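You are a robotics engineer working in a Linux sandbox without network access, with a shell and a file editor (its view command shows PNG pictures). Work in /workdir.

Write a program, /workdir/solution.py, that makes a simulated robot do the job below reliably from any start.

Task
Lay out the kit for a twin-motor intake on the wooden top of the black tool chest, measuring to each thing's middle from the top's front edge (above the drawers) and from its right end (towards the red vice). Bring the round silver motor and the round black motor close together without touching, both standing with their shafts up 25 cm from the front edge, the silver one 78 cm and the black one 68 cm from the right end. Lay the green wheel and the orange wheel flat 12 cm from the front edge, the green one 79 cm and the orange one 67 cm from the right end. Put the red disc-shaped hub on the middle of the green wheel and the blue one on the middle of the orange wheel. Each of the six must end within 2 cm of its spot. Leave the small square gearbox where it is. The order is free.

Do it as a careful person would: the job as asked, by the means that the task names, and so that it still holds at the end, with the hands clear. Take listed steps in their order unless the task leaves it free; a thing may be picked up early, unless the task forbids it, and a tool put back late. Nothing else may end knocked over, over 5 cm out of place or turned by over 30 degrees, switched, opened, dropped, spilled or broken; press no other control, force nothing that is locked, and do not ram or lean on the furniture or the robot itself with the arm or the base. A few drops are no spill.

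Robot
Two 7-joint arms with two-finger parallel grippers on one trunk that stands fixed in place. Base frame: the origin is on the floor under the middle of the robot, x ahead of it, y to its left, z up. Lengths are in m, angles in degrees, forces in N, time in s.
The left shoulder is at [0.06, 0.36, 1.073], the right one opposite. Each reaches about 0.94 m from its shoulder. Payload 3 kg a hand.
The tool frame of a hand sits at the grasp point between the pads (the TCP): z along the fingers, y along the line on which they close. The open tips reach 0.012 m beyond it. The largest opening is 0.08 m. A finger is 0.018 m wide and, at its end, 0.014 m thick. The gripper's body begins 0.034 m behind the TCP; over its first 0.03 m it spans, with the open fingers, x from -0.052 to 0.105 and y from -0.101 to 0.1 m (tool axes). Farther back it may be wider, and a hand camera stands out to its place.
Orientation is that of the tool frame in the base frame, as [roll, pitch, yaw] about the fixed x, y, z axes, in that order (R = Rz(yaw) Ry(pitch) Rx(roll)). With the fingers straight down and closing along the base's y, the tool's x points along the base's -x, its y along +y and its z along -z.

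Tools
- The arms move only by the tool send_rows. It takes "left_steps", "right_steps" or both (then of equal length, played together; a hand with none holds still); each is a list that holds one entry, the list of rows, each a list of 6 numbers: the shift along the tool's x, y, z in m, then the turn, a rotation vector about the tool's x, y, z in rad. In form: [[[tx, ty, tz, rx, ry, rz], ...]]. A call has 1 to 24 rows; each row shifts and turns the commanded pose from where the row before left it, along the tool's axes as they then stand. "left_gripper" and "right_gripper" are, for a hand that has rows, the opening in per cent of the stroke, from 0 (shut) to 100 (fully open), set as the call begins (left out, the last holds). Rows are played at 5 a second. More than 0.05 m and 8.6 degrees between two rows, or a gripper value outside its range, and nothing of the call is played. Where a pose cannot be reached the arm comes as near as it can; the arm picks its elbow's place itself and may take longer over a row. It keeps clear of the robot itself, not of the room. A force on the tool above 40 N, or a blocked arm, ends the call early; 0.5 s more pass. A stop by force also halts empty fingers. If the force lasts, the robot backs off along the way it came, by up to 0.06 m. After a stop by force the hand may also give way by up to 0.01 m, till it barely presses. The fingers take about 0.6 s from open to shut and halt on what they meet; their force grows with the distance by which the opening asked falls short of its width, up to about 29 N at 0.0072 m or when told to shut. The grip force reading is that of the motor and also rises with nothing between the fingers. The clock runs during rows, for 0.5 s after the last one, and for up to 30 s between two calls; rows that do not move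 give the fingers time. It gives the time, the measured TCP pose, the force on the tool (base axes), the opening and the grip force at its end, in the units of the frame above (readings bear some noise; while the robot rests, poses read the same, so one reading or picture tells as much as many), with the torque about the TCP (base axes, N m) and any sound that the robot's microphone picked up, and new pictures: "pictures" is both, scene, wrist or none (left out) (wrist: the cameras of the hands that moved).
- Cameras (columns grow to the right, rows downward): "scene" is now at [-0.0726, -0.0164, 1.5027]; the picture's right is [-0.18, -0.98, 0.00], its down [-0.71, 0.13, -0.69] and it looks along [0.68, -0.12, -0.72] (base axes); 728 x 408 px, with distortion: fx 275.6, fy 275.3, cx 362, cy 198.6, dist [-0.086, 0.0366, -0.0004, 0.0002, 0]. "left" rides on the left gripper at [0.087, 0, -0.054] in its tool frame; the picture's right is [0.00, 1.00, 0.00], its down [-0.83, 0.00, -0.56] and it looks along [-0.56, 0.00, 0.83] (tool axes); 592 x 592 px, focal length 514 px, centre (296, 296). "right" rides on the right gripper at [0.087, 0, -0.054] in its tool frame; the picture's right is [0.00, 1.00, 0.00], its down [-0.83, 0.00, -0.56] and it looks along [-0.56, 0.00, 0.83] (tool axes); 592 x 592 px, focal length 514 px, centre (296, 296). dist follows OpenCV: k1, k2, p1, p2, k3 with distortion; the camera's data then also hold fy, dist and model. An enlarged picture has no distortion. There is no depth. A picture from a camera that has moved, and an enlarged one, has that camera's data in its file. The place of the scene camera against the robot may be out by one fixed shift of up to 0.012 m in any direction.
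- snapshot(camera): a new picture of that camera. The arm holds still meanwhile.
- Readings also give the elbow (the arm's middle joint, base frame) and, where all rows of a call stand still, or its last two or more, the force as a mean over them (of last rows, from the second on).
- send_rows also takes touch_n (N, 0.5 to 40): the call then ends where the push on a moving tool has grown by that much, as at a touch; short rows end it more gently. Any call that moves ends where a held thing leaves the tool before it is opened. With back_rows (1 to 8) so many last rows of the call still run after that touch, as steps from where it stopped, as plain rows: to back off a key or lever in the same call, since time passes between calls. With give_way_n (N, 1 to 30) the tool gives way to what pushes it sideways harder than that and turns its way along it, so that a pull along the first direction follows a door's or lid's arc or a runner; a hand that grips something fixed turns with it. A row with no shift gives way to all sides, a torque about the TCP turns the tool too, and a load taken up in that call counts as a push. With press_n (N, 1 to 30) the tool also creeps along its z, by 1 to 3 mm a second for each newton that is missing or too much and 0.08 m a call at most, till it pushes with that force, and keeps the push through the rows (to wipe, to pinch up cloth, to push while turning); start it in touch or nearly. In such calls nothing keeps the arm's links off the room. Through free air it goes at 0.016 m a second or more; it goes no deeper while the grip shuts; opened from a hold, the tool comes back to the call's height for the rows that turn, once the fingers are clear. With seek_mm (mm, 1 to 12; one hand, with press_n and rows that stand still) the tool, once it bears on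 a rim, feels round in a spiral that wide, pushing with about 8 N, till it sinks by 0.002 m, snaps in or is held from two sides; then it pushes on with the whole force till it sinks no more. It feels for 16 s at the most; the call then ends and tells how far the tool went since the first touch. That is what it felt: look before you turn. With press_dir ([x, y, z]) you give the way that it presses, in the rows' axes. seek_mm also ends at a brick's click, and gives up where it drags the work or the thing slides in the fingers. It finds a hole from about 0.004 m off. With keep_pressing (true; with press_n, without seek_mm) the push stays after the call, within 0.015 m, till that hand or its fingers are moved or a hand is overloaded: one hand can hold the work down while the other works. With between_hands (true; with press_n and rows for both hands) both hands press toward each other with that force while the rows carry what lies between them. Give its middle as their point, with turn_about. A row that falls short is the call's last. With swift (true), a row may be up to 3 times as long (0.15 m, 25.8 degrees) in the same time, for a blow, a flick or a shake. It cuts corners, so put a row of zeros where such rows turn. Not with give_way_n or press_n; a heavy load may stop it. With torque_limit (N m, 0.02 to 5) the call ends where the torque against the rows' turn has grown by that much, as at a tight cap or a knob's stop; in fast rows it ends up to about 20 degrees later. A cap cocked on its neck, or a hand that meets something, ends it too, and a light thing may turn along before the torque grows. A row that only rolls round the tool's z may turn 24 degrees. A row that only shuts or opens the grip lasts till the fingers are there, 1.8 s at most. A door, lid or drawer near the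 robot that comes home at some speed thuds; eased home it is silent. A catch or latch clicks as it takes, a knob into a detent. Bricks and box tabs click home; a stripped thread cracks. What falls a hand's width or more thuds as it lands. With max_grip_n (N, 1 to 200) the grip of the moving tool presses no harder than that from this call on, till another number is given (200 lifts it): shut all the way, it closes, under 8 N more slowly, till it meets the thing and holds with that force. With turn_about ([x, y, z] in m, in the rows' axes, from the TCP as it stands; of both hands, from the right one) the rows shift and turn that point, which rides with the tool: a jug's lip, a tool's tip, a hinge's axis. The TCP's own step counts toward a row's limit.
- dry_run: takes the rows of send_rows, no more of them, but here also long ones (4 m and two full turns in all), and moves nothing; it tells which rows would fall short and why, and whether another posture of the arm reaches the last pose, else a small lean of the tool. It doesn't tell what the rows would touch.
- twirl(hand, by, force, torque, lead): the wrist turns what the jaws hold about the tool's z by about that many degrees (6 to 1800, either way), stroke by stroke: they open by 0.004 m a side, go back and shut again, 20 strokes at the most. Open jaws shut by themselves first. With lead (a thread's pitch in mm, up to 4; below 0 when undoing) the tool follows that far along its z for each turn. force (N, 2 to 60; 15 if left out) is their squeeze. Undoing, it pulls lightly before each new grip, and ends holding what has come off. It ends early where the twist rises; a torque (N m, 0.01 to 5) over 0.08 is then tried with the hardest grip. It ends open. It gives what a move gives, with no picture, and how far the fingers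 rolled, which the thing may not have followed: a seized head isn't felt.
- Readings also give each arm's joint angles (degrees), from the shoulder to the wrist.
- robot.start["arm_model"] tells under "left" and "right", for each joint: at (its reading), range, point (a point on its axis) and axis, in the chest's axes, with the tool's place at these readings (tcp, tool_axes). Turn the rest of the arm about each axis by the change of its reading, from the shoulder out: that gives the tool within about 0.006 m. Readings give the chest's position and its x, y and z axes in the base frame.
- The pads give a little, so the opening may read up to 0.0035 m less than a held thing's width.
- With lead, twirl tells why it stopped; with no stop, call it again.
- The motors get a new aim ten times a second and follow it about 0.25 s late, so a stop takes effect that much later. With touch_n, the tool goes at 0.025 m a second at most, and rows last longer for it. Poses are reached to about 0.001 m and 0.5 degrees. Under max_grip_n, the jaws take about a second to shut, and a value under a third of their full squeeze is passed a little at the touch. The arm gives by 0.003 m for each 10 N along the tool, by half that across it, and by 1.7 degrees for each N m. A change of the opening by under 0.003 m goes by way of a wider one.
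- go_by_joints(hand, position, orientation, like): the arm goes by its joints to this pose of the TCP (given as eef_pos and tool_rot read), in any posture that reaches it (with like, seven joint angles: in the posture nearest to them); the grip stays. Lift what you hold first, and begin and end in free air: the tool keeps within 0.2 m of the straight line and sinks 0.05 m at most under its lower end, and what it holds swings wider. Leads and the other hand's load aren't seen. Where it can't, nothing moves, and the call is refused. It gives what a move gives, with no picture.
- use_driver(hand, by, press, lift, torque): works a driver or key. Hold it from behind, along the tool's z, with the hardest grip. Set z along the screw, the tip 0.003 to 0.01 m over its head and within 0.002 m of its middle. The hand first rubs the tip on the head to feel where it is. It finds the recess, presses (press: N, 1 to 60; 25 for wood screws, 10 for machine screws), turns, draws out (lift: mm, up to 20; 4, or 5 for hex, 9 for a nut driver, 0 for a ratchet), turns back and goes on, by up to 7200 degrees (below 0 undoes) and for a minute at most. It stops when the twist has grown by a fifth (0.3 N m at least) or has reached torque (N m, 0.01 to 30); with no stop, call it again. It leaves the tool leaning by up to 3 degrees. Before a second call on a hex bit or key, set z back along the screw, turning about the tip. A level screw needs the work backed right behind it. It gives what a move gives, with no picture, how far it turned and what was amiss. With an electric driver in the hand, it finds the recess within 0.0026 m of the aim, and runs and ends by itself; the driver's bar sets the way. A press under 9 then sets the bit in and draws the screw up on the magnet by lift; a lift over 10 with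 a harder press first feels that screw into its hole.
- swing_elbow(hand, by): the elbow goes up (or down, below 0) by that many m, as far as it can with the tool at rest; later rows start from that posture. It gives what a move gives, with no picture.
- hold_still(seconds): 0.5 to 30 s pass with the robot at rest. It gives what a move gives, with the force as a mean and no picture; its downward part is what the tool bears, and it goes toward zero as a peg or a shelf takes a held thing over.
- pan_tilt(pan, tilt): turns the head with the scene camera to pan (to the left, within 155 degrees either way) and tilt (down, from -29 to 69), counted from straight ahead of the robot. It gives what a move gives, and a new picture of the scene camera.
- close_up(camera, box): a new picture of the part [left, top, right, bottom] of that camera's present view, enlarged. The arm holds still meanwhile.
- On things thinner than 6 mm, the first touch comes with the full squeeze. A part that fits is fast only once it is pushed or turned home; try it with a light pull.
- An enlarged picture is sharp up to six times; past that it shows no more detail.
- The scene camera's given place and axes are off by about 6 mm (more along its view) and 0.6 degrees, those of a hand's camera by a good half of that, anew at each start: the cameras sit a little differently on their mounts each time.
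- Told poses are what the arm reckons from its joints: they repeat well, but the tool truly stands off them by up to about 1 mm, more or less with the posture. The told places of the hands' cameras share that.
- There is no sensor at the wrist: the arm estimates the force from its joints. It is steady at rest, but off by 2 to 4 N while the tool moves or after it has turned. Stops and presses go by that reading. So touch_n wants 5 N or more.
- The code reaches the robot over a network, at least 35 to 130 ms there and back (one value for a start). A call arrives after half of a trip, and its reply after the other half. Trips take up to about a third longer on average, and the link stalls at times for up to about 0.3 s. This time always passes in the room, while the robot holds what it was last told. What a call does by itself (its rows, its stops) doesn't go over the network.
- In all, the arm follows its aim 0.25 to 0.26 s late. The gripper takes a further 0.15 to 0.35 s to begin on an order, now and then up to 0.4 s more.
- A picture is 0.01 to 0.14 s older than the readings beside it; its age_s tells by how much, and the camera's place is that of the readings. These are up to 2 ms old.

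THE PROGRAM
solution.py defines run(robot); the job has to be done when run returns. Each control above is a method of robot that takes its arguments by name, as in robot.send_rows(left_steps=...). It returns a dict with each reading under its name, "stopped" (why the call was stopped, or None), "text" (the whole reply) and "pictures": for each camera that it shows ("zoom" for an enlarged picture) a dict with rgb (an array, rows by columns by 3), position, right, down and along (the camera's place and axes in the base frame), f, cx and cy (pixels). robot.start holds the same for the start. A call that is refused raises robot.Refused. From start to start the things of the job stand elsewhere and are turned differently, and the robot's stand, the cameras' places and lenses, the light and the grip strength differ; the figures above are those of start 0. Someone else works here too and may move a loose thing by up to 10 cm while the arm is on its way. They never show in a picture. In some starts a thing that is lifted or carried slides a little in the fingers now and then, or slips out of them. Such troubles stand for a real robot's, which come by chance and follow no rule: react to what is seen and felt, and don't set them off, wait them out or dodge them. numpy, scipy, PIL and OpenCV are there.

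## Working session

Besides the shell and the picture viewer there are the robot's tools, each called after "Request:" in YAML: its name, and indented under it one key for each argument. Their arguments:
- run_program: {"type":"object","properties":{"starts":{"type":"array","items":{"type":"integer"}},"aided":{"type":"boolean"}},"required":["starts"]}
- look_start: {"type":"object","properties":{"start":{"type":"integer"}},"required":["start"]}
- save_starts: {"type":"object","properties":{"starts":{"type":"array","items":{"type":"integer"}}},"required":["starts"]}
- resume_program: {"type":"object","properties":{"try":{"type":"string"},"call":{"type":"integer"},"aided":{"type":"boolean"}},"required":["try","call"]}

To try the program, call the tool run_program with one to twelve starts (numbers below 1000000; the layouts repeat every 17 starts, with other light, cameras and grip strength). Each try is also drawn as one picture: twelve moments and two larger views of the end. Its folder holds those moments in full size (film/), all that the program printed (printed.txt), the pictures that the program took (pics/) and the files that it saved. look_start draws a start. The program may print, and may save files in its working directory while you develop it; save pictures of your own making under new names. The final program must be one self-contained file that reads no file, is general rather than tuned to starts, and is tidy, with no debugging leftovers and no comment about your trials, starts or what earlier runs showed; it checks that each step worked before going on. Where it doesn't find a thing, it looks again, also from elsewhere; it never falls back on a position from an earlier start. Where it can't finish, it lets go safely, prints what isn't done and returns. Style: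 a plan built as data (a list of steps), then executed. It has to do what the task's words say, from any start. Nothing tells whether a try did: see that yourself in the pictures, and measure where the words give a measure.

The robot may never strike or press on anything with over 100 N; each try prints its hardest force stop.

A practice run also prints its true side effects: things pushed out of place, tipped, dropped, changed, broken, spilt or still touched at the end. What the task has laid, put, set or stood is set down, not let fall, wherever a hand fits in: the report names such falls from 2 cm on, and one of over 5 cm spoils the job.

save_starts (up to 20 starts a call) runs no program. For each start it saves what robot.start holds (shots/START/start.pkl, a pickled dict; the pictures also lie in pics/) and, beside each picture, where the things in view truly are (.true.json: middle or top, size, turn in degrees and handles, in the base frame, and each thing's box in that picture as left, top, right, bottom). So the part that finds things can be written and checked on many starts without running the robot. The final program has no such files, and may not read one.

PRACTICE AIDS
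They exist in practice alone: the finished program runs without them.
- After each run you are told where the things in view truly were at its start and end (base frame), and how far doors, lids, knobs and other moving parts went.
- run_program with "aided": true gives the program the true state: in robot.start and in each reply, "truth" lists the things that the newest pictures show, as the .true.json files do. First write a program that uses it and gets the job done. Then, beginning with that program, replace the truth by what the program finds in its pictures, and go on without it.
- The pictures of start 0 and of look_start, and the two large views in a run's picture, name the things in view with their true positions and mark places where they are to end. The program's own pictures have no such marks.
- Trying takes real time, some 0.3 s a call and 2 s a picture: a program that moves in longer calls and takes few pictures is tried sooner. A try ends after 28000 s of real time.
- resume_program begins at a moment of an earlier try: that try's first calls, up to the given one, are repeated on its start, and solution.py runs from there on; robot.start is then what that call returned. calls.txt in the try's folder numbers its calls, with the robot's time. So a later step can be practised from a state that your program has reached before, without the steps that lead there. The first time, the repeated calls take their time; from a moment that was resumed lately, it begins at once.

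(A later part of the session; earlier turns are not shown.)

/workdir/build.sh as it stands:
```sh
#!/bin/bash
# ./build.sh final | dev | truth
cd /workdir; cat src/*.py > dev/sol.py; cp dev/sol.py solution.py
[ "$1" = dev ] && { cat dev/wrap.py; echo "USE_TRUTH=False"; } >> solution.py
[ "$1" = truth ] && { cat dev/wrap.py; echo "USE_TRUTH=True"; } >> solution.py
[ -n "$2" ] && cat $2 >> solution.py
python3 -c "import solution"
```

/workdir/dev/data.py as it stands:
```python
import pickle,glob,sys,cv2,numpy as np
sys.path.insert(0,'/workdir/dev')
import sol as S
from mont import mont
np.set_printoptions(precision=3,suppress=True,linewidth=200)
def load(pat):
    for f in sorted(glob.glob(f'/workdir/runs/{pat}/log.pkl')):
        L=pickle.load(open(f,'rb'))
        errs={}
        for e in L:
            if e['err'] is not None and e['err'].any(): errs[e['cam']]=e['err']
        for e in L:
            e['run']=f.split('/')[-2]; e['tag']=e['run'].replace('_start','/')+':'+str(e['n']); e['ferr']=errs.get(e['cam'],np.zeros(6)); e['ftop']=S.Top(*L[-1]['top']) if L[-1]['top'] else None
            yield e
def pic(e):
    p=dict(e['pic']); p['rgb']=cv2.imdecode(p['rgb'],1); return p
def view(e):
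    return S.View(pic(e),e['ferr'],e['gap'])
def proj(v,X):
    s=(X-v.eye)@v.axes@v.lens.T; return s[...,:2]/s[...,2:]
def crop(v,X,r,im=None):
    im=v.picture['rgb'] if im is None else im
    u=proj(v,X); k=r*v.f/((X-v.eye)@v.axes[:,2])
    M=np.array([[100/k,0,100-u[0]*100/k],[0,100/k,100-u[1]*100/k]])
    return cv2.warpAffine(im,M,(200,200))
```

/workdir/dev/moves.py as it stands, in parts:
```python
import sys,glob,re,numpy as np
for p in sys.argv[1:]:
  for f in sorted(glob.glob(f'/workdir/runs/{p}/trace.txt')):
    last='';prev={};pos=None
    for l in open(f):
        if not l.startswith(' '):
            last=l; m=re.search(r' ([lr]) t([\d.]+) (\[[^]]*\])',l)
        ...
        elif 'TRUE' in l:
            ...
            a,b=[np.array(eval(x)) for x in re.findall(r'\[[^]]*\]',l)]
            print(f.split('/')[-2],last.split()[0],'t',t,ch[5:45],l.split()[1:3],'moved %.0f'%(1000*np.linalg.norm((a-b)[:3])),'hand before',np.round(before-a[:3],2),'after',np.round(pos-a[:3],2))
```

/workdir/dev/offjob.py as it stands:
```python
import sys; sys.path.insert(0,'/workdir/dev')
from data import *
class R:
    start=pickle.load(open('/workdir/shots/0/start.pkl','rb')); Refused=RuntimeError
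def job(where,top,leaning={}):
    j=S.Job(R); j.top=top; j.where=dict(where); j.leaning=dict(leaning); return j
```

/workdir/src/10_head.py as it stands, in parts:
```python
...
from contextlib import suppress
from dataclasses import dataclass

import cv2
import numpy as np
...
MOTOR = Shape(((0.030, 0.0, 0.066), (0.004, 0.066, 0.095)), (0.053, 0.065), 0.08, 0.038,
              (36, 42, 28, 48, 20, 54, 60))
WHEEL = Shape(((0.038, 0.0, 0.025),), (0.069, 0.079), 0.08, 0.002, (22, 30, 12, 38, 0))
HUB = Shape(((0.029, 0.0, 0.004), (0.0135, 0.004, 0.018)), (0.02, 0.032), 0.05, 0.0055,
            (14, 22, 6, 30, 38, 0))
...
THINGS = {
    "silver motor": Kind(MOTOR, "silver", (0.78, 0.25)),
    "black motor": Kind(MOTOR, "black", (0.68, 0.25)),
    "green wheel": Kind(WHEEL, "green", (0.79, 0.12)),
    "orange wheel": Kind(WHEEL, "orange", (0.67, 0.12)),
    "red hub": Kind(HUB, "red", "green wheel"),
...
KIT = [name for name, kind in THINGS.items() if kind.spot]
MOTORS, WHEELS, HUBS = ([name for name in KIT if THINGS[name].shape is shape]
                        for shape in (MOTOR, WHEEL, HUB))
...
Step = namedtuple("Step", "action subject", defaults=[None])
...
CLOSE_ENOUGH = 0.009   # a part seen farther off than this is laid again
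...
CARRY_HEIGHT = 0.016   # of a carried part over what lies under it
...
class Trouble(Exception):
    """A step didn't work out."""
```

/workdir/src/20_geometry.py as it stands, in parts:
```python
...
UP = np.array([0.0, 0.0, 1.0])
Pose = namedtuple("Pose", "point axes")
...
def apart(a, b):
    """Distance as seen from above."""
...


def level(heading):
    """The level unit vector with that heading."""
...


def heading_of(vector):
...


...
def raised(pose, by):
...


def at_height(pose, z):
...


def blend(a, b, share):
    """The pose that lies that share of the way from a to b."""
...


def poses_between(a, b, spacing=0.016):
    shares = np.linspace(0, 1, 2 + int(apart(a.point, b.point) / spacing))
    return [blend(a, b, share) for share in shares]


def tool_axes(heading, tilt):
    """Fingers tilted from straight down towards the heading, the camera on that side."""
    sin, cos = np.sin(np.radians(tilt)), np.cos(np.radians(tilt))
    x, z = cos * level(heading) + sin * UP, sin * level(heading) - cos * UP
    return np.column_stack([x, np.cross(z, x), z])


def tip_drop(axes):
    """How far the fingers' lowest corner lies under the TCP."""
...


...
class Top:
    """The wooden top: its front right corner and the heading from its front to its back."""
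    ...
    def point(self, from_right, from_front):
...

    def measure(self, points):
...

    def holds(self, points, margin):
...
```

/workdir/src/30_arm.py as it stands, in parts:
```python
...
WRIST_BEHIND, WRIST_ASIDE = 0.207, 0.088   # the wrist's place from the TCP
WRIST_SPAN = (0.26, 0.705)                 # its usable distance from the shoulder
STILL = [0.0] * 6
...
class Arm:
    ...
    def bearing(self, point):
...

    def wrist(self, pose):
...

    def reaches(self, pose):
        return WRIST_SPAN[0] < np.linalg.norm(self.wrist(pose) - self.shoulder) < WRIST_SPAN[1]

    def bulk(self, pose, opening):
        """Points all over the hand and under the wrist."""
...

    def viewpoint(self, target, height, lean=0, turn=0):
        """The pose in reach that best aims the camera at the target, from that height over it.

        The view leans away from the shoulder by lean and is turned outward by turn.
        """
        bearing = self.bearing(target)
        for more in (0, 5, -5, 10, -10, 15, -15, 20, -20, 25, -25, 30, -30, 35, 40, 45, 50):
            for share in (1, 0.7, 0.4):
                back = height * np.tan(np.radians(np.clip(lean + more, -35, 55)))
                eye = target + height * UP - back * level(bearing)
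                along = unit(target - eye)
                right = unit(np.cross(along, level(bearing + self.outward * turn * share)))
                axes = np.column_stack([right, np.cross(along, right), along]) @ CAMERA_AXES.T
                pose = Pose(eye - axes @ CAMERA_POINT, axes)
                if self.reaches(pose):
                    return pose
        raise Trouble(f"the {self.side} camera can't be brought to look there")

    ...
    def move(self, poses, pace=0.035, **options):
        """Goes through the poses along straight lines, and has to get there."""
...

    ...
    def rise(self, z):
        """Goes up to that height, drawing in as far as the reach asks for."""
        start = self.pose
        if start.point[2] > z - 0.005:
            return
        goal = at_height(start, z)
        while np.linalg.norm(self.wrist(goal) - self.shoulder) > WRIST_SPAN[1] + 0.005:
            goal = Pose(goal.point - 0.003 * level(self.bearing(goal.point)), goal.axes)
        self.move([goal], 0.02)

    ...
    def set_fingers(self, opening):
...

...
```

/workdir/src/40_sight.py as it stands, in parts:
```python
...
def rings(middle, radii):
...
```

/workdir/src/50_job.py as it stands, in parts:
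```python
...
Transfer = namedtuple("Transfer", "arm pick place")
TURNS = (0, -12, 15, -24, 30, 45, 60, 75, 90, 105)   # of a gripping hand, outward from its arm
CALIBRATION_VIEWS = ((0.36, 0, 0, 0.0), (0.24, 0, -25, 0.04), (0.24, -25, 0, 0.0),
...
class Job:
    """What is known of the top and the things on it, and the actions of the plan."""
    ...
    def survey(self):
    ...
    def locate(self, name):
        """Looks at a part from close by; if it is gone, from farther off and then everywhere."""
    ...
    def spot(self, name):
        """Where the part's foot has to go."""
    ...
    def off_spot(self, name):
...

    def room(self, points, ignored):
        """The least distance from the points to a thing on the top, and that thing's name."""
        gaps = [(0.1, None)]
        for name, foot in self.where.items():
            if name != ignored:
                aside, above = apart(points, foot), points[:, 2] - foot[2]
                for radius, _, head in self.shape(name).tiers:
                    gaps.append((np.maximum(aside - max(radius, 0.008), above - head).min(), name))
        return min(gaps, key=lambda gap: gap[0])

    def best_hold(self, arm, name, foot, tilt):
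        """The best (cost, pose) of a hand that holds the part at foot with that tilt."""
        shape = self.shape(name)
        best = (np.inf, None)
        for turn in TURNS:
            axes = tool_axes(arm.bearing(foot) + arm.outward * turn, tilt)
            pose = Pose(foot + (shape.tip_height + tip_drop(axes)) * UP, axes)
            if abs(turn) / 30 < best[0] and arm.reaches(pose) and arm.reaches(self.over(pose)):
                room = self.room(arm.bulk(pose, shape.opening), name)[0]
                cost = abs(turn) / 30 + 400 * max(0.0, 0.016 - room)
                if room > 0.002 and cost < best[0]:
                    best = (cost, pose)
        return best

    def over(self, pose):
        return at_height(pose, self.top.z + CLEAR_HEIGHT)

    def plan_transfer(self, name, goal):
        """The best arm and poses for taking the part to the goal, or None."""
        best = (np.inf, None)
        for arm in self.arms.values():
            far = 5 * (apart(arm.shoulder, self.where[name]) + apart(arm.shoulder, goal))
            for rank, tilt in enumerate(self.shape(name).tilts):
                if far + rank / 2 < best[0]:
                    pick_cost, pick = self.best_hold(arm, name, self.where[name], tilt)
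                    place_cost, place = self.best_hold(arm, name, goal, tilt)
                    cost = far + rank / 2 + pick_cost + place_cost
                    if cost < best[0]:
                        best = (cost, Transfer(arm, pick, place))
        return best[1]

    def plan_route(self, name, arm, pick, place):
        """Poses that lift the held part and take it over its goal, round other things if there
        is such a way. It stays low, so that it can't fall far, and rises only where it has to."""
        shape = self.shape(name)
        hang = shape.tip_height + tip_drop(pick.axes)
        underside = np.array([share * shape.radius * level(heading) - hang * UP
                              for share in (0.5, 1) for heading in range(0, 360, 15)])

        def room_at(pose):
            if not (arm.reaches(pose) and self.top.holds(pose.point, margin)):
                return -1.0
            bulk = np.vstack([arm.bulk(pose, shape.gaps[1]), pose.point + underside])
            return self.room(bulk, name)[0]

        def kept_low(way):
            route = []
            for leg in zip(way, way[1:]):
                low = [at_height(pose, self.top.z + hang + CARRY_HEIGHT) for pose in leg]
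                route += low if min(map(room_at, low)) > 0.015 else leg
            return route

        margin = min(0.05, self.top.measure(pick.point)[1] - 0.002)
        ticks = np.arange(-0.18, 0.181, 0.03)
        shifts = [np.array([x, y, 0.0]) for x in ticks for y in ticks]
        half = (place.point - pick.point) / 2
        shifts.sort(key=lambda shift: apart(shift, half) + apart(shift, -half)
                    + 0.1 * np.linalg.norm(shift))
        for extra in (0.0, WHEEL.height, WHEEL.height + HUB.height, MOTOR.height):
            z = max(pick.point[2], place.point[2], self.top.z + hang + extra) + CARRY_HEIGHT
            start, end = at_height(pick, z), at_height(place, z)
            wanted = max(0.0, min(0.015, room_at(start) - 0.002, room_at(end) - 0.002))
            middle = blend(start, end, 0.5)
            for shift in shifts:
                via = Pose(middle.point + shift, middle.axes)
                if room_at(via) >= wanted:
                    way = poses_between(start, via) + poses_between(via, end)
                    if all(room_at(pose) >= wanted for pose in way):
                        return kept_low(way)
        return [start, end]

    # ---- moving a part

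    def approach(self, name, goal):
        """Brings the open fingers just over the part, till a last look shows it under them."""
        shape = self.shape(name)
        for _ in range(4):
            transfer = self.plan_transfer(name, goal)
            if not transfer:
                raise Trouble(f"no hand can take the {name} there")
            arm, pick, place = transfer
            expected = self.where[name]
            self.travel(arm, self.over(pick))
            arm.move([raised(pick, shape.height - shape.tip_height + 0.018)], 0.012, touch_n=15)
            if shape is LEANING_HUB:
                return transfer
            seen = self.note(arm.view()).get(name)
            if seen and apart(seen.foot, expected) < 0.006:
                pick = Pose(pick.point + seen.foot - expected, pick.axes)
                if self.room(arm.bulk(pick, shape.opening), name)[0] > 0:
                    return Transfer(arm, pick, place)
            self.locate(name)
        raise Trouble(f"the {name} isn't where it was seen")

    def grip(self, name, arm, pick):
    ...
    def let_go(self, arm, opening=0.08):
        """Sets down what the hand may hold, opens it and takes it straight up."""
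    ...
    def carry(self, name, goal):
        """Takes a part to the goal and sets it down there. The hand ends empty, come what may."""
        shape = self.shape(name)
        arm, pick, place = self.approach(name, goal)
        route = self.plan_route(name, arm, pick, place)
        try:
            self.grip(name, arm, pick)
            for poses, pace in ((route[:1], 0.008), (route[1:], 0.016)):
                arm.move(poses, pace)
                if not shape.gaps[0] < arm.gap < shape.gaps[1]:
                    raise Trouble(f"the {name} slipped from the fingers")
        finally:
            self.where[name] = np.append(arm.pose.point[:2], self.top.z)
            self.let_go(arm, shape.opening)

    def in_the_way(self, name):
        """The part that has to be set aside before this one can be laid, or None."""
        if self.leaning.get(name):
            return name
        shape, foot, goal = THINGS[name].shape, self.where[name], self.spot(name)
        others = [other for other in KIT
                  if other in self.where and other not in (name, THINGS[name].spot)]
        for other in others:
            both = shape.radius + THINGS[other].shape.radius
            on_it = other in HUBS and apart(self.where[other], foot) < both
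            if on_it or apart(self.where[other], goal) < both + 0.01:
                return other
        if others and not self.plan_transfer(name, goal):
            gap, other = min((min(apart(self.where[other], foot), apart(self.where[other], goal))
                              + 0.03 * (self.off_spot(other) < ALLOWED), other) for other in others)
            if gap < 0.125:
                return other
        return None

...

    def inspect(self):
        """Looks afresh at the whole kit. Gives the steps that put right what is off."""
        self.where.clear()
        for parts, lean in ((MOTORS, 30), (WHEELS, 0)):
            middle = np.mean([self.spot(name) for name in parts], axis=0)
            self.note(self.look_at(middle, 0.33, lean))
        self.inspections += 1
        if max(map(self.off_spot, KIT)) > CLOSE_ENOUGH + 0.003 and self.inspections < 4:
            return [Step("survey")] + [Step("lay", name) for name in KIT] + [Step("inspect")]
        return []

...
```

```bash
cd /workdir && cat > dev/ed.py <<'EOF'
def sub(path,*pairs):
    s=open(path).read()
    for a,b in pairs:
        assert s.count(a)>=1,(path,a)
        s=s.replace(a,b)
    open(path,'w').write(s)
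def between(path,a,b,new):
    s=open(path).read(); i=s.index(a); j=s.index(b,i)
    open(path,'w').write(s[:i]+new+s[j:])
EOF
python3 - <<'EOF'
import sys; sys.path.insert(0,'dev')
from ed import *
J='src/50_job.py'
sub(J,("TURNS = (0, -12, 15, -24, 30, 45, 60, 75, 90, 105)   # of a gripping hand, outward from its arm","TURNS = range(-24, 150, 12)   # of a gripping hand, outward from its arm"))
between(J,"    def best_hold(","    def over(",'''    def best_hold(self, arm, name, foot, tilt, wished_turn=0):
        """The best (cost, pose, turn) of a hand that holds the part at foot with that tilt."""
        shape = self.shape(name)
        best = (np.inf, None, 0)
        for turn in sorted(TURNS, key=lambda turn: abs(turn - wished_turn)):
            axes = tool_axes(arm.bearing(foot) + arm.outward * turn, tilt)
            pose = Pose(foot + (shape.tip_height + tip_drop(axes)) * UP, axes)
            cost = abs(turn - wished_turn) / 30
            if cost < best[0] and arm.reaches(pose) and arm.reaches(self.over(pose)):
                room = self.room(arm.bulk(pose, shape.opening), name)
                cost += 400 * max(0.0, 0.016 - room)
                if room > 0.002 and cost < best[0]:
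                    best = (cost, pose, turn)
        return best

''')
between(J,"    def room(self","    def best_hold(",'''    def room(self, points, ignored):
        """The least distance from the points to a thing on the top."""
        gaps = [0.1]
        for name, foot in self.where.items():
            if name != ignored:
                aside, above = apart(points, foot), points[:, 2] - foot[2]
                for radius, _, head in self.shape(name).tiers:
                    gaps.append(np.maximum(aside - max(radius, 0.008), above - head).min())
        return min(gaps)

''')
sub(J,("pick_cost, pick = self.best_hold","pick_cost, pick, turn = self.best_hold"),
("place_cost, place = self.best_hold(arm, name, goal, tilt)","place_cost, place, _ = self.best_hold(arm, name, goal, tilt, turn)"),
("""            bulk = np.vstack([arm.bulk(pose, shape.gaps[1]), pose.point + underside])
            return self.room(bulk, name)[0]
""","""            return self.room(np.vstack([arm.bulk(pose, shape.gaps[1]), pose.point + underside]), name)
"""),("name)[0] > 0:","name) > 0:"))
between(J,"    def in_the_way(","    def inspect(",'''    def free_place(self, name):
        """The nearest place for the part that is clear of all spots and other things, or None."""
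        taken = [self.spot(other) for other in KIT if other != name]
        taken += [foot for other, foot in self.where.items() if other != name]
        places = [self.top.point(along, depth) for along in np.arange(0.2, 1.3, 0.04)
                  for depth in np.arange(0.08, 0.3, 0.04)]
        places = sorted((place for place in places if apart(taken, place).min() > 0.14),
                        key=lambda place: apart(place, self.where[name]))
        return next((place for place in places[:15] if self.plan_transfer(name, place)), None)

    def next_place(self, name):
        """Where the part can go now: to its spot, or aside if it leans. None if no hand can."""
        if self.leaning[name]:
            return self.free_place(name)
        return self.spot(name) if self.plan_transfer(name, self.spot(name)) else None

    def next_move(self, name):
        """The part to move next so that this one gets to its spot, and where it has to go."""
        def gap(part, foot, other):
            return apart(self.where[other], foot) - self.shape(part).radius - self.shape(other).radius

        def lying_on(part):
            return [hub for hub in HUBS
                    if part in WHEELS and hub in self.where and gap(part, self.where[part], hub) < 0]

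        others = [other for other in KIT
                  if other in self.where and other not in (name, THINGS[name].spot)]
        in_the_way = lying_on(name) + [other for other in others
                                       if gap(name, self.spot(name), other) < 0.01]
        if not in_the_way:
            if (place := self.next_place(name)) is not None:
                return name, place
            for other in sorted(others, key=self.off_spot, reverse=True):
                foot = self.where.pop(other)
                if self.next_place(name) is not None:
                    in_the_way.append(other)
                self.where[other] = foot
        for other in in_the_way:
            part = (lying_on(other) + [other])[0]
            if (place := self.free_place(part)) is not None:
                return part, place
        raise Trouble(f"no hand can take the {name} to its spot")

    def lay(self, name):
        """Puts a part on its spot, till a look at it shows it there."""
        base = THINGS[name].spot
        if isinstance(base, str):
            self.lay(base)
        for _ in range(8):
            self.locate(name)
            if self.off_spot(name) < CLOSE_ENOUGH:
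                return
            part, goal = self.next_move(name)
            try:
                self.carry(part, goal)
            except Trouble as trouble:
                print(f"Moving the {part}: {trouble}; looking again")
            if part != name:
                self.locate(part)
        raise Trouble(f"the {name} didn't get to its spot")

''')
between('src/20_geometry.py',"def poses_between","def tool_axes",'''def poses_between(a, b, spacing=0.016):
    """Poses from a to b, so close that no point of the hand moves much more than the spacing."""
    way = apart(a.point, b.point) + 0.1 * Rotation.from_matrix(a.axes.T @ b.axes).magnitude()
    return [blend(a, b, share) for share in np.linspace(0, 1, 2 + int(way / spacing))]


''')
EOF
./build.sh dev
cat > dev/simplan.py <<'EOF'
import sys,json,time; sys.path.insert(0,'/workdir/dev')
from offjob import *
from multiprocessing import Pool
def one(seed):
    s=seed%79; rng=np.random.default_rng(seed)
    T=json.load(open(f'/workdir/shots/{s}/pics/000_scene.true.json'))['things']
    t=[t for t in T if 'top' in t][0]; f=t['yaw']+90
    top=S.Top(np.array(t['top'])-0.31*S.level(f)-0.74*S.level(f+90),f)
    P=[np.array(x['centre'][:2]+[.995]) for x in T if x['name'] in('motor','intake wheel','wheel hub')]
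    if len(P)<6: return None
    j=job(dict(zip(S.KIT,P)),top,{n:False for n in S.THINGS})
    g=[np.array(x['centre'][:2]+[.995]) for x in T if x['name']=='gearbox']
    j.where['gearbox']=g[0] if g else top.point(rng.uniform(.72,.85),rng.uniform(.39,.44))
    victim=S.KIT[rng.integers(6)]; out=[]
    for n in S.KIT*2:
        for it in range(8):
            if j.off_spot(n)<.009: break
            if n==victim:
                victim=None
                for _ in range(200):
                    p=j.where[n]+rng.uniform(.06,.1)*S.level(rng.uniform(0,360))
                    if top.holds(p,j.shape(n).radius) and all(S.apart(p,q)>j.shape(n).radius+j.shape(o).radius+.005 for o,q in j.where.items() if o!=n): j.where[n]=p; break
            try: part,goal=j.next_move(n)
            except S.Trouble as e:
                return seed,'FAIL',n,j.where[n].round(3),'reach %.3f'%min(S.apart(a.shoulder,j.where[n]) for a in j.arms.values()),sorted((round(float(S.apart(j.where[n],q)),3),o) for o,q in j.where.items() if o!=n)[:2]
            arm,pick,place=j.plan_transfer(part,goal); r=j.plan_route(part,arm,pick,place)
            hang=j.shape(part).tip_height+S.tip_drop(pick.axes); h=max(p.point[2] for p in r)-hang-.995
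            if part!=n: out.append(f'aside {part} for {n}')
            if h>(.045 if part in S.HUBS else .02): out.append(f'{part} high {h:.3f} {len(r)}')
            j.where[part]=goal
    return (seed,out) if out else 0
if __name__=='__main__':
    with Pool(2) as p: Z=p.map(one,range(int(sys.argv[1]),int(sys.argv[2])))
    print(sum(z is not None for z in Z),'cases')
    for z in Z:
        if z: print(z)
EOF
time python3 dev/simplan.py 0 400
```

```text
400 cases
(10, ['orange wheel high 0.041 42'])
(27, ['orange wheel high 0.041 42'])
(61, ['orange wheel high 0.041 42'])
(78, ['orange wheel high 0.041 42'])
(89, ['orange wheel high 0.041 42'])
(106, ['orange wheel high 0.041 42'])
(123, ['orange wheel high 0.041 42'])
(128, ['aside black motor for blue hub', 'blue hub high 0.059 32'])
(140, ['orange wheel high 0.041 42'])
(157, ['orange wheel high 0.041 42'])
(168, ['orange wheel high 0.041 58'])
(185, ['orange wheel high 0.041 42'])
(192, ['aside silver motor for green wheel'])
(202, ['orange wheel high 0.041 42'])
(219, ['orange wheel high 0.041 42'])
(247, ['orange wheel high 0.041 42'])
(264, ['orange wheel high 0.041 42'])
(273, 'FAIL', 'silver motor', array([0.962, 0.157, 0.995]), 'reach 0.924', [(0.183, 'gearbox'), (0.234, 'red hub')])
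(281, ['orange wheel high 0.041 42'])
(298, ['orange wheel high 0.041 42'])
(315, ['orange wheel high 0.041 46'])
(326, ['orange wheel high 0.041 42'])
(343, ['orange wheel high 0.041 42'])
(360, ['orange wheel high 0.041 54'])
(367, ['aside silver motor for green wheel', 'silver motor high 0.041 50', 'silver motor high 0.059 54'])
(377, ['orange wheel high 0.041 42'])
(394, ['orange wheel high 0.041 42'])
(395, ['aside silver motor for green wheel'])
real	6m24.032s
user	12m28.542s
sys	0m0.356s
```

```bash
cd /workdir && python3 - <<'EOF'
import sys; sys.path.insert(0,'dev')
from ed import *
sub('dev/moves.py',("'hand before',np.round(before-a[:3],2),'after',np.round(pos-a[:3],2))","'from',a[:2],'by',np.round((b-a)[:2],3))"))
EOF
python3 dev/moves.py '009*' '01*' | cut -d' ' -f1,6-; cat > /tmp/a.py <<'EOF'
import sys,json; sys.path.insert(0,'/workdir/dev')
from offjob import *
e=[e for e in load('010_start27') if 'approach' in e['chain'] and 'locate' not in e['chain']][4]
j=job(e['where'],e['ftop']); n='orange wheel'
print({k:np.round(j.top.measure(v),3) for k,v in j.where.items()})
arm,pick,place=j.plan_transfer(n,j.spot(n)); print(arm.side,S.heading_of(pick.axes[:,0]),S.heading_of(place.axes[:,0]),np.degrees(np.arccos(-pick.axes[2,2])))
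for p in j.plan_route(n,arm,pick,place)[::2]: print(np.round(j.top.measure(p.point),3),round(p.point[2],3),round(np.linalg.norm(arm.wrist(p)-arm.shoulder),3))
EOF
python3 /tmp/a.py
```

```text
009_start29 ['green', 'wheel'] moved 91 from [0.72  0.331] by [0.071 0.057]
009_start3 ['black', 'motor'] moved 68 from [ 0.832 -0.197] by [ 0.043 -0.053]
009_start3 ['black', 'motor'] moved 14 from [ 0.875 -0.25 ] by [ 0.008 -0.011]
009_start31 ['green', 'wheel'] moved 68 from [0.731 0.237] by [-0.059  0.034]
009_start43 ['silver', 'motor'] moved 75 from [0.838 0.153] by [-0.065 -0.037]
009_start5 ['green', 'wheel'] moved 92 from [0.725 0.341] by [-0.043 -0.081]
009_start6 ['silver', 'motor'] moved 81 from [0.801 0.338] by [-0.047 -0.066]
010_start11 ['black', 'motor'] moved 83 from [ 0.824 -0.208] by [ 0.008 -0.083]
010_start11 ['black', 'motor'] moved 6 from [ 0.832 -0.291] by [ 0.    -0.006]
010_start27 ['green', 'wheel'] moved 88 from [ 0.683 -0.287] by [ 0.088 -0.003]
010_start34 ['silver', 'motor'] moved 80 from [0.85  0.169] by [0.062 0.05 ]
010_start43 ['orange', 'wheel'] moved 98 from [ 0.69  -0.349] by [ 0.025 -0.095]
010_start59 ['silver', 'motor'] moved 92 from [0.835 0.14 ] by [-0.03  -0.087]
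010_start7 ['silver', 'motor'] moved 85 from [0.861 0.099] by [0.054 0.065]
011_start11 ['silver', 'motor'] moved 59 from [0.845 0.307] by [-0.047  0.036]
011_start11 ['blue', 'hub'] moved 43 from [ 0.711 -0.05 ] by [-0.012 -0.038]
011_start11 ['blue', 'hub'] moved 47 from [ 0.699 -0.088] by [-0.004 -0.009]
011_start11 ['red', 'hub'] moved 45 from [0.713 0.072] by [-0.01   0.041]
011_start11 ['red', 'hub'] moved 48 from [0.703 0.113] by [0.   0.01]
011_start11 ['blue', 'hub'] moved 48 from [ 0.712 -0.049] by [-0.018 -0.041]
011_start11 ['blue', 'hub'] moved 44 from [ 0.694 -0.09 ] by [-0.001 -0.005]
011_start11 ['red', 'hub'] moved 51 from [0.714 0.071] by [-0.039  0.029]
011_start11 ['red', 'hub'] moved 47 from [0.675 0.1  ] by [-0.001  0.   ]
011_start11 ['red', 'hub'] moved 57 from [0.713 0.07 ] by [-0.042  0.036]
011_start11 ['red', 'hub'] moved 42 from [0.671 0.106] by [-0.01   0.007]
011_start11 ['red', 'hub'] moved 62 from [0.715 0.071] by [-0.007  0.06 ]
011_start11 ['red', 'hub'] moved 42 from [0.708 0.131] by [0.   0.01]
011_start11 ['red', 'hub'] moved 68 from [0.715 0.071] by [0.003 0.066]
011_start11 ['red', 'hub'] moved 42 from [0.718 0.137] by [0.001 0.   ]
011_start2 ['blue', 'hub'] moved 42 from [ 0.66  -0.098] by [-0.017 -0.035]
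011_start2 ['blue', 'hub'] moved 45 from [ 0.643 -0.133] by [-0.009 -0.011]
011_start2 ['blue', 'hub'] moved 58 from [ 0.618 -0.239] by [-0.009 -0.057]
011_start2 ['red', 'hub'] moved 45 from [0.664 0.02 ] by [0.004 0.042]
011_start2 ['red', 'hub'] moved 43 from [0.668 0.062] by [0.001 0.012]
011_start2 ['blue', 'hub'] moved 48 from [ 0.662 -0.099] by [-0.037 -0.026]
011_start2 ['blue', 'hub'] moved 44 from [ 0.625 -0.125] by [-0.005 -0.004]
011_start2 ['red', 'hub'] moved 50 from [0.665 0.02 ] by [-0.019  0.043]
011_start2 ['red', 'hub'] moved 49 from [0.646 0.063] by [-0.003  0.007]
011_start2 ['blue', 'hub'] moved 53 from [ 0.662 -0.098] by [ 0.019 -0.047]
011_start2 ['blue', 'hub'] moved 41 from [ 0.681 -0.145] by [ 0.004 -0.01 ]
011_start2 ['red', 'hub'] moved 56 from [0.664 0.02 ] by [-0.038  0.038]
011_start2 ['red', 'hub'] moved 47 from [0.626 0.058] by [-0.008  0.007]
011_start2 ['red', 'hub'] moved 62 from [0.665 0.02 ] by [-0.015  0.058]
011_start2 ['red', 'hub'] moved 41 from [0.65  0.078] by [-0.007  0.006]
011_start2 ['red', 'hub'] moved 68 from [0.664 0.02 ] by [-0.045  0.049]
011_start2 ['red', 'hub'] moved 41 from [0.619 0.069] by [-0.003  0.003]
{'orange wheel': array([0.444, 0.128]), 'black motor': array([0.681, 0.25 ]), 'blue hub': array([0.552, 0.078]), 'gearbox': array([0.82 , 0.381]), 'green wheel': array([0.79, 0.12]), 'red hub': array([1.006, 0.042]), 'silver motor': array([0.781, 0.249])}
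right -46.910019528644305 -2.621538988814276 11.999999999999988
[0.444 0.128] 1.026 0.281
[0.455 0.128] 1.026 0.28
[0.466 0.127] 1.051 0.293
[0.478 0.127] 1.051 0.293
[0.489 0.127] 1.051 0.294
[0.5   0.126] 1.051 0.294
[0.512 0.126] 1.051 0.295
[0.523 0.125] 1.051 0.296
[0.534 0.125] 1.051 0.298
[0.545 0.125] 1.051 0.3
[0.557 0.124] 1.051 0.302
[0.557 0.124] 1.051 0.302
[0.568 0.124] 1.051 0.304
[0.579 0.123] 1.051 0.307
[0.591 0.123] 1.051 0.309
[0.602 0.122] 1.051 0.313
[0.613 0.122] 1.051 0.316
[0.625 0.122] 1.026 0.308
[0.636 0.121] 1.026 0.312
[0.647 0.121] 1.026 0.316
[0.659 0.12 ] 1.026 0.321
```

```bash
cd /workdir && python3 - <<'EOF'
import sys; sys.path.insert(0,'dev')
from ed import *
J='src/50_job.py'; A='src/30_arm.py'
between(J,"        margin = min(0.05,","    # ---- moving a part",'''        margin = min(0.05, self.top.measure(pick.point)[1] - 0.002)
        half = (place.point - pick.point) / 2
        ticks = np.arange(-0.18, 0.181, 0.02)
        detours = sorted((np.array([x, y, 0.0]) for x in ticks for y in ticks), key=lambda detour:
                         apart(detour, half) + apart(detour, -half) + 0.1 * np.linalg.norm(detour))
        levels = (0.0, HUB.height, WHEEL.height, WHEEL.height + HUB.height, MOTOR.height)
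        for extra, berth in product(levels, (0.015, 0.008)):
            z = max(pick.point[2], place.point[2], self.top.z + hang + extra) + CARRY_HEIGHT
            start, end = at_height(pick, z), at_height(place, z)
            wanted = max(0.0, min(berth, room_at(start) - 0.002, room_at(end) - 0.002))
            for detour, turned_by_then in product(detours, (0.5, 0, 1)):
                via = Pose((start.point + end.point) / 2 + detour,
                           blend(start, end, turned_by_then).axes)
                if room_at(via) >= wanted:
                    way = poses_between(start, via) + poses_between(via, end)
                    if all(room_at(pose) >= wanted for pose in way):
                        return kept_low(way)
        return [start, end]

''')
sub('src/10_head.py',("from dataclasses import dataclass\n","from dataclasses import dataclass\nfrom itertools import product\n"))
sub(A,("WRIST_SPAN = (0.26, 0.705) ","WRIST_SPAN = (0.25, 0.714) "),
('''    def reaches(self, pose):
        return WRIST_SPAN[0] < np.linalg.norm(self.wrist(pose) - self.shoulder) < WRIST_SPAN[1]
''','''    def spare_reach(self, pose):
        """How far the pose lies within the arm's reach; below 0 if it is too far or too near."""
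        span = np.linalg.norm(self.wrist(pose) - self.shoulder)
        return min(span - WRIST_SPAN[0], WRIST_SPAN[1] - span)
'''),("if self.reaches(pose):","if self.spare_reach(pose) > 0.01:"),("> WRIST_SPAN[1] + 0.005:","> WRIST_SPAN[1]:"))
sub(J,('''            cost = abs(turn - wished_turn) / 30
            if cost < best[0] and arm.reaches(pose) and arm.reaches(self.over(pose)):
''','''            spare = min(arm.spare_reach(pose), arm.spare_reach(self.over(pose)))
            cost = abs(turn - wished_turn) / 30 + 200 * max(0.0, 0.015 - spare)
            if cost < best[0] and spare > 0:
'''),("if not (arm.reaches(pose) and self.top.holds(pose.point, margin)):","if arm.spare_reach(pose) < -0.004 or not self.top.holds(pose.point, margin):"))
EOF
./build.sh dev; time python3 /tmp/a.py | head -30
```

```text
{'orange wheel': array([0.444, 0.128]), 'black motor': array([0.681, 0.25 ]), 'blue hub': array([0.552, 0.078]), 'gearbox': array([0.82 , 0.381]), 'green wheel': array([0.79, 0.12]), 'red hub': array([1.006, 0.042]), 'silver motor': array([0.781, 0.249])}
right -46.910019528644305 -2.621538988814276 11.999999999999988
[0.444 0.128] 1.026 0.281
[0.455 0.131] 1.026 0.283
[0.466 0.133] 1.026 0.285
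[0.478 0.135] 1.026 0.288
[0.489 0.138] 1.026 0.29
[0.5  0.14] 1.026 0.293
[0.511 0.143] 1.026 0.297
[0.523 0.145] 1.026 0.301
[0.534 0.148] 1.026 0.305
[0.545 0.15 ] 1.026 0.309
[0.557 0.152] 1.026 0.313
[0.557 0.152] 1.026 0.313
[0.568 0.149] 1.026 0.313
[0.579 0.146] 1.026 0.313
[0.591 0.143] 1.026 0.314
[0.602 0.139] 1.026 0.315
[0.613 0.136] 1.026 0.316
[0.625 0.133] 1.026 0.317
[0.636 0.13 ] 1.026 0.319
[0.647 0.126] 1.026 0.321
[0.659 0.123] 1.026 0.323
real	0m11.205s
user	0m11.178s
sys	0m0.213s
```

```bash
cd /workdir && python3 - <<'EOF'
import sys; sys.path.insert(0,'dev')
from ed import *
J='src/50_job.py'; A='src/30_arm.py'
between(J,"    def plan_route(","    # ---- moving a part",'''    def plan_route(self, name, arm, pick, place):
        """Poses that lift the held part and take it over its goal, round other things if there
        is such a way. It stays low, so that it can't fall far, and rises only where it has to."""
        shape = self.shape(name)
        hang = shape.tip_height + tip_drop(pick.axes)
        low = self.top.z + hang + CARRY_HEIGHT
        margin = min(0.05, self.top.measure(pick.point)[1] - 0.002)

        def room_at(pose):
            if arm.spare_reach(pose) < -0.004 or not self.top.holds(pose.point, margin):
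                return -1.0
            may_slide = CARRY_HEIGHT if pose.point[2] < low + 0.003 else 0.0
            underside = rings(pose.point - (hang + may_slide) * UP, [shape.radius / 2, shape.radius])
            return self.room(np.vstack([arm.bulk(pose, shape.gaps[1]), *underside]), name)

        def kept_low(way):
            route = []
            for leg in zip(way, way[1:]):
                lowered = [at_height(pose, low) for pose in leg]
                route += lowered if min(map(room_at, lowered)) > 0.015 else leg
            return route

        half = (place.point - pick.point) / 2
        ticks = np.arange(-0.175, 0.176, 0.025)
        detours = sorted((np.array([x, y, 0.0]) for x in ticks for y in ticks), key=lambda detour:
                         apart(detour, half) + apart(detour, -half) + 0.1 * np.linalg.norm(detour))
        levels = (0.0, HUB.height, WHEEL.height, WHEEL.height + HUB.height, MOTOR.height)
        for extra, berth in product(levels, (0.015, 0.008)):
            z = max(pick.point[2] + CARRY_HEIGHT, place.point[2] + CARRY_HEIGHT, low + extra)
            start, end = at_height(pick, z), at_height(place, z)
            wanted = min(berth, room_at(start) - 0.002, room_at(end) - 0.002)
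            if wanted < -0.002:
                continue
            for detour, axes in product(detours, (blend(start, end, 0.5).axes, pick.axes, place.axes)):
                via = Pose((start.point + end.point) / 2 + detour, axes)
                if all(room_at(pose) >= wanted
                       for goal in (end, start) for pose in poses_between(via, goal)):
                    return kept_low([*poses_between(start, via), *poses_between(via, end)])
        return [start, end]

''')
sub('src/20_geometry.py',("return [blend(a, b, share) for share in np.linspace(0, 1, 2 + int(way / spacing))]","return (blend(a, b, share) for share in np.linspace(0, 1, 2 + int(way / spacing)))"))
sub(J,('''        route = self.plan_route(name, arm, pick, place)
        try:
            self.grip(name, arm, pick)
''','''        try:
            self.grip(name, arm, pick)
            route = self.plan_route(name, arm, pick, place)
'''))
EOF
./build.sh dev; time python3 /tmp/a.py | sed -n '2p;12,14p'; time python3 dev/simplan.py 0 400
```

```text
right -46.910019528644305 -2.621538988814276 11.999999999999988
[0.545 0.156] 1.026 0.314
[0.557 0.159] 1.026 0.32
[0.557 0.159] 1.026 0.32
400 cases
(128, ['aside black motor for blue hub'])
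(192, ['aside silver motor for green wheel'])
(315, ['orange wheel high 0.034 46'])
(360, ['orange wheel high 0.034 50'])
(367, ['aside silver motor for green wheel', 'silver motor high 0.059 52'])
(395, ['aside silver motor for green wheel'])
real	0m6.191s
user	0m6.173s
sys	0m0.229s

real	8m47.208s
user	16m40.688s
sys	0m0.520s
```

```bash
cd /workdir && cat > dev/x_scr.py <<'EOF'

# sabotage: scramble parts, drop hubs over the rims
_bp=build_plan
def build_plan():
    return _bp()[:-1]+[Step("drop",k+1) for k in range(2)]+[Step("scr",k+1) for k in range(3)]+[Step("inspect")]
def _offs(s):
    T=s.robot.truth
    return [int(1000*apart(T[n],T[THINGS[n].spot] if n in HUBS else s.spot(n))) for n in KIT],'tilt',int(max(T[n][3] for n in KIT))
def _drop(s,k):
    rng=np.random.default_rng(k+int(1e4*abs(s.robot.start['left_eef_pos'][0])))
    name=HUBS[k%2]; s.lay(name)
    d=rng.uniform(.036,.052); a=rng.uniform(55,130); h=s.top.facing+(1 if name=='red hub' else -1)*a
    arm,pick,place=s.approach(name,s.spot(name)); s.grip(name,arm,pick)
    up=raised(pick,CARRY_HEIGHT); arm.move([up,Pose(up.point+d*level(h),up.axes)],0.012)
    arm.set_fingers(0.05); s.where[name]=np.append(arm.pose.point[:2],s.top.z); s.let_go(arm)
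    T=s.robot.truth; n0=s.robot.n
    print('drop',name,'dir %d dist %.3f tilt %d'%(a,apart(T[name],T[THINGS[name].spot]),T[name][3]),'call',n0)
    s.lay(name)
    print('     ',s.robot.n-n0,'calls',*_offs(s))
def _scr(s,k):
    rng=np.random.default_rng(100+k+int(1e4*abs(s.robot.start['left_eef_pos'][0])))
    i=rng.integers(2)
    parts=[MOTORS[i]] if k==1 else [HUBS[i],WHEELS[i],MOTORS[rng.integers(2)]]
    for n in parts:
        s.locate(n)
        for _ in range(20000):
            p=s.top.point(rng.uniform(.3,1.15),rng.uniform(.04,.4 if n in MOTORS else .32))
            gap=min(apart(p,q)-s.shape(o).radius-s.shape(n).radius for o,q in s.where.items() if o!=n)
            r=min(apart(a.shoulder,p) for a in s.arms.values())
            if gap>.01 and (.912<r<.935 if k==1 else gap<.05 or n in HUBS) and s.plan_transfer(n,p): break
        else: continue
        print(' scr',n,np.round(s.top.measure(p),2),'gap %.3f reach %.3f'%(gap,r),'call',s.robot.n)
        s.carry(n,p); s.locate(n)
    n0=s.robot.n; s.survey()
    for n in KIT*2:
        if s.off_spot(n)>.009: s.lay(n)
    print('     ',s.robot.n-n0,'calls',*_offs(s))
Job.drop=_drop; Job.scr=_scr
EOF
./build.sh dev dev/x_scr.py
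```

```text
(no output)
```

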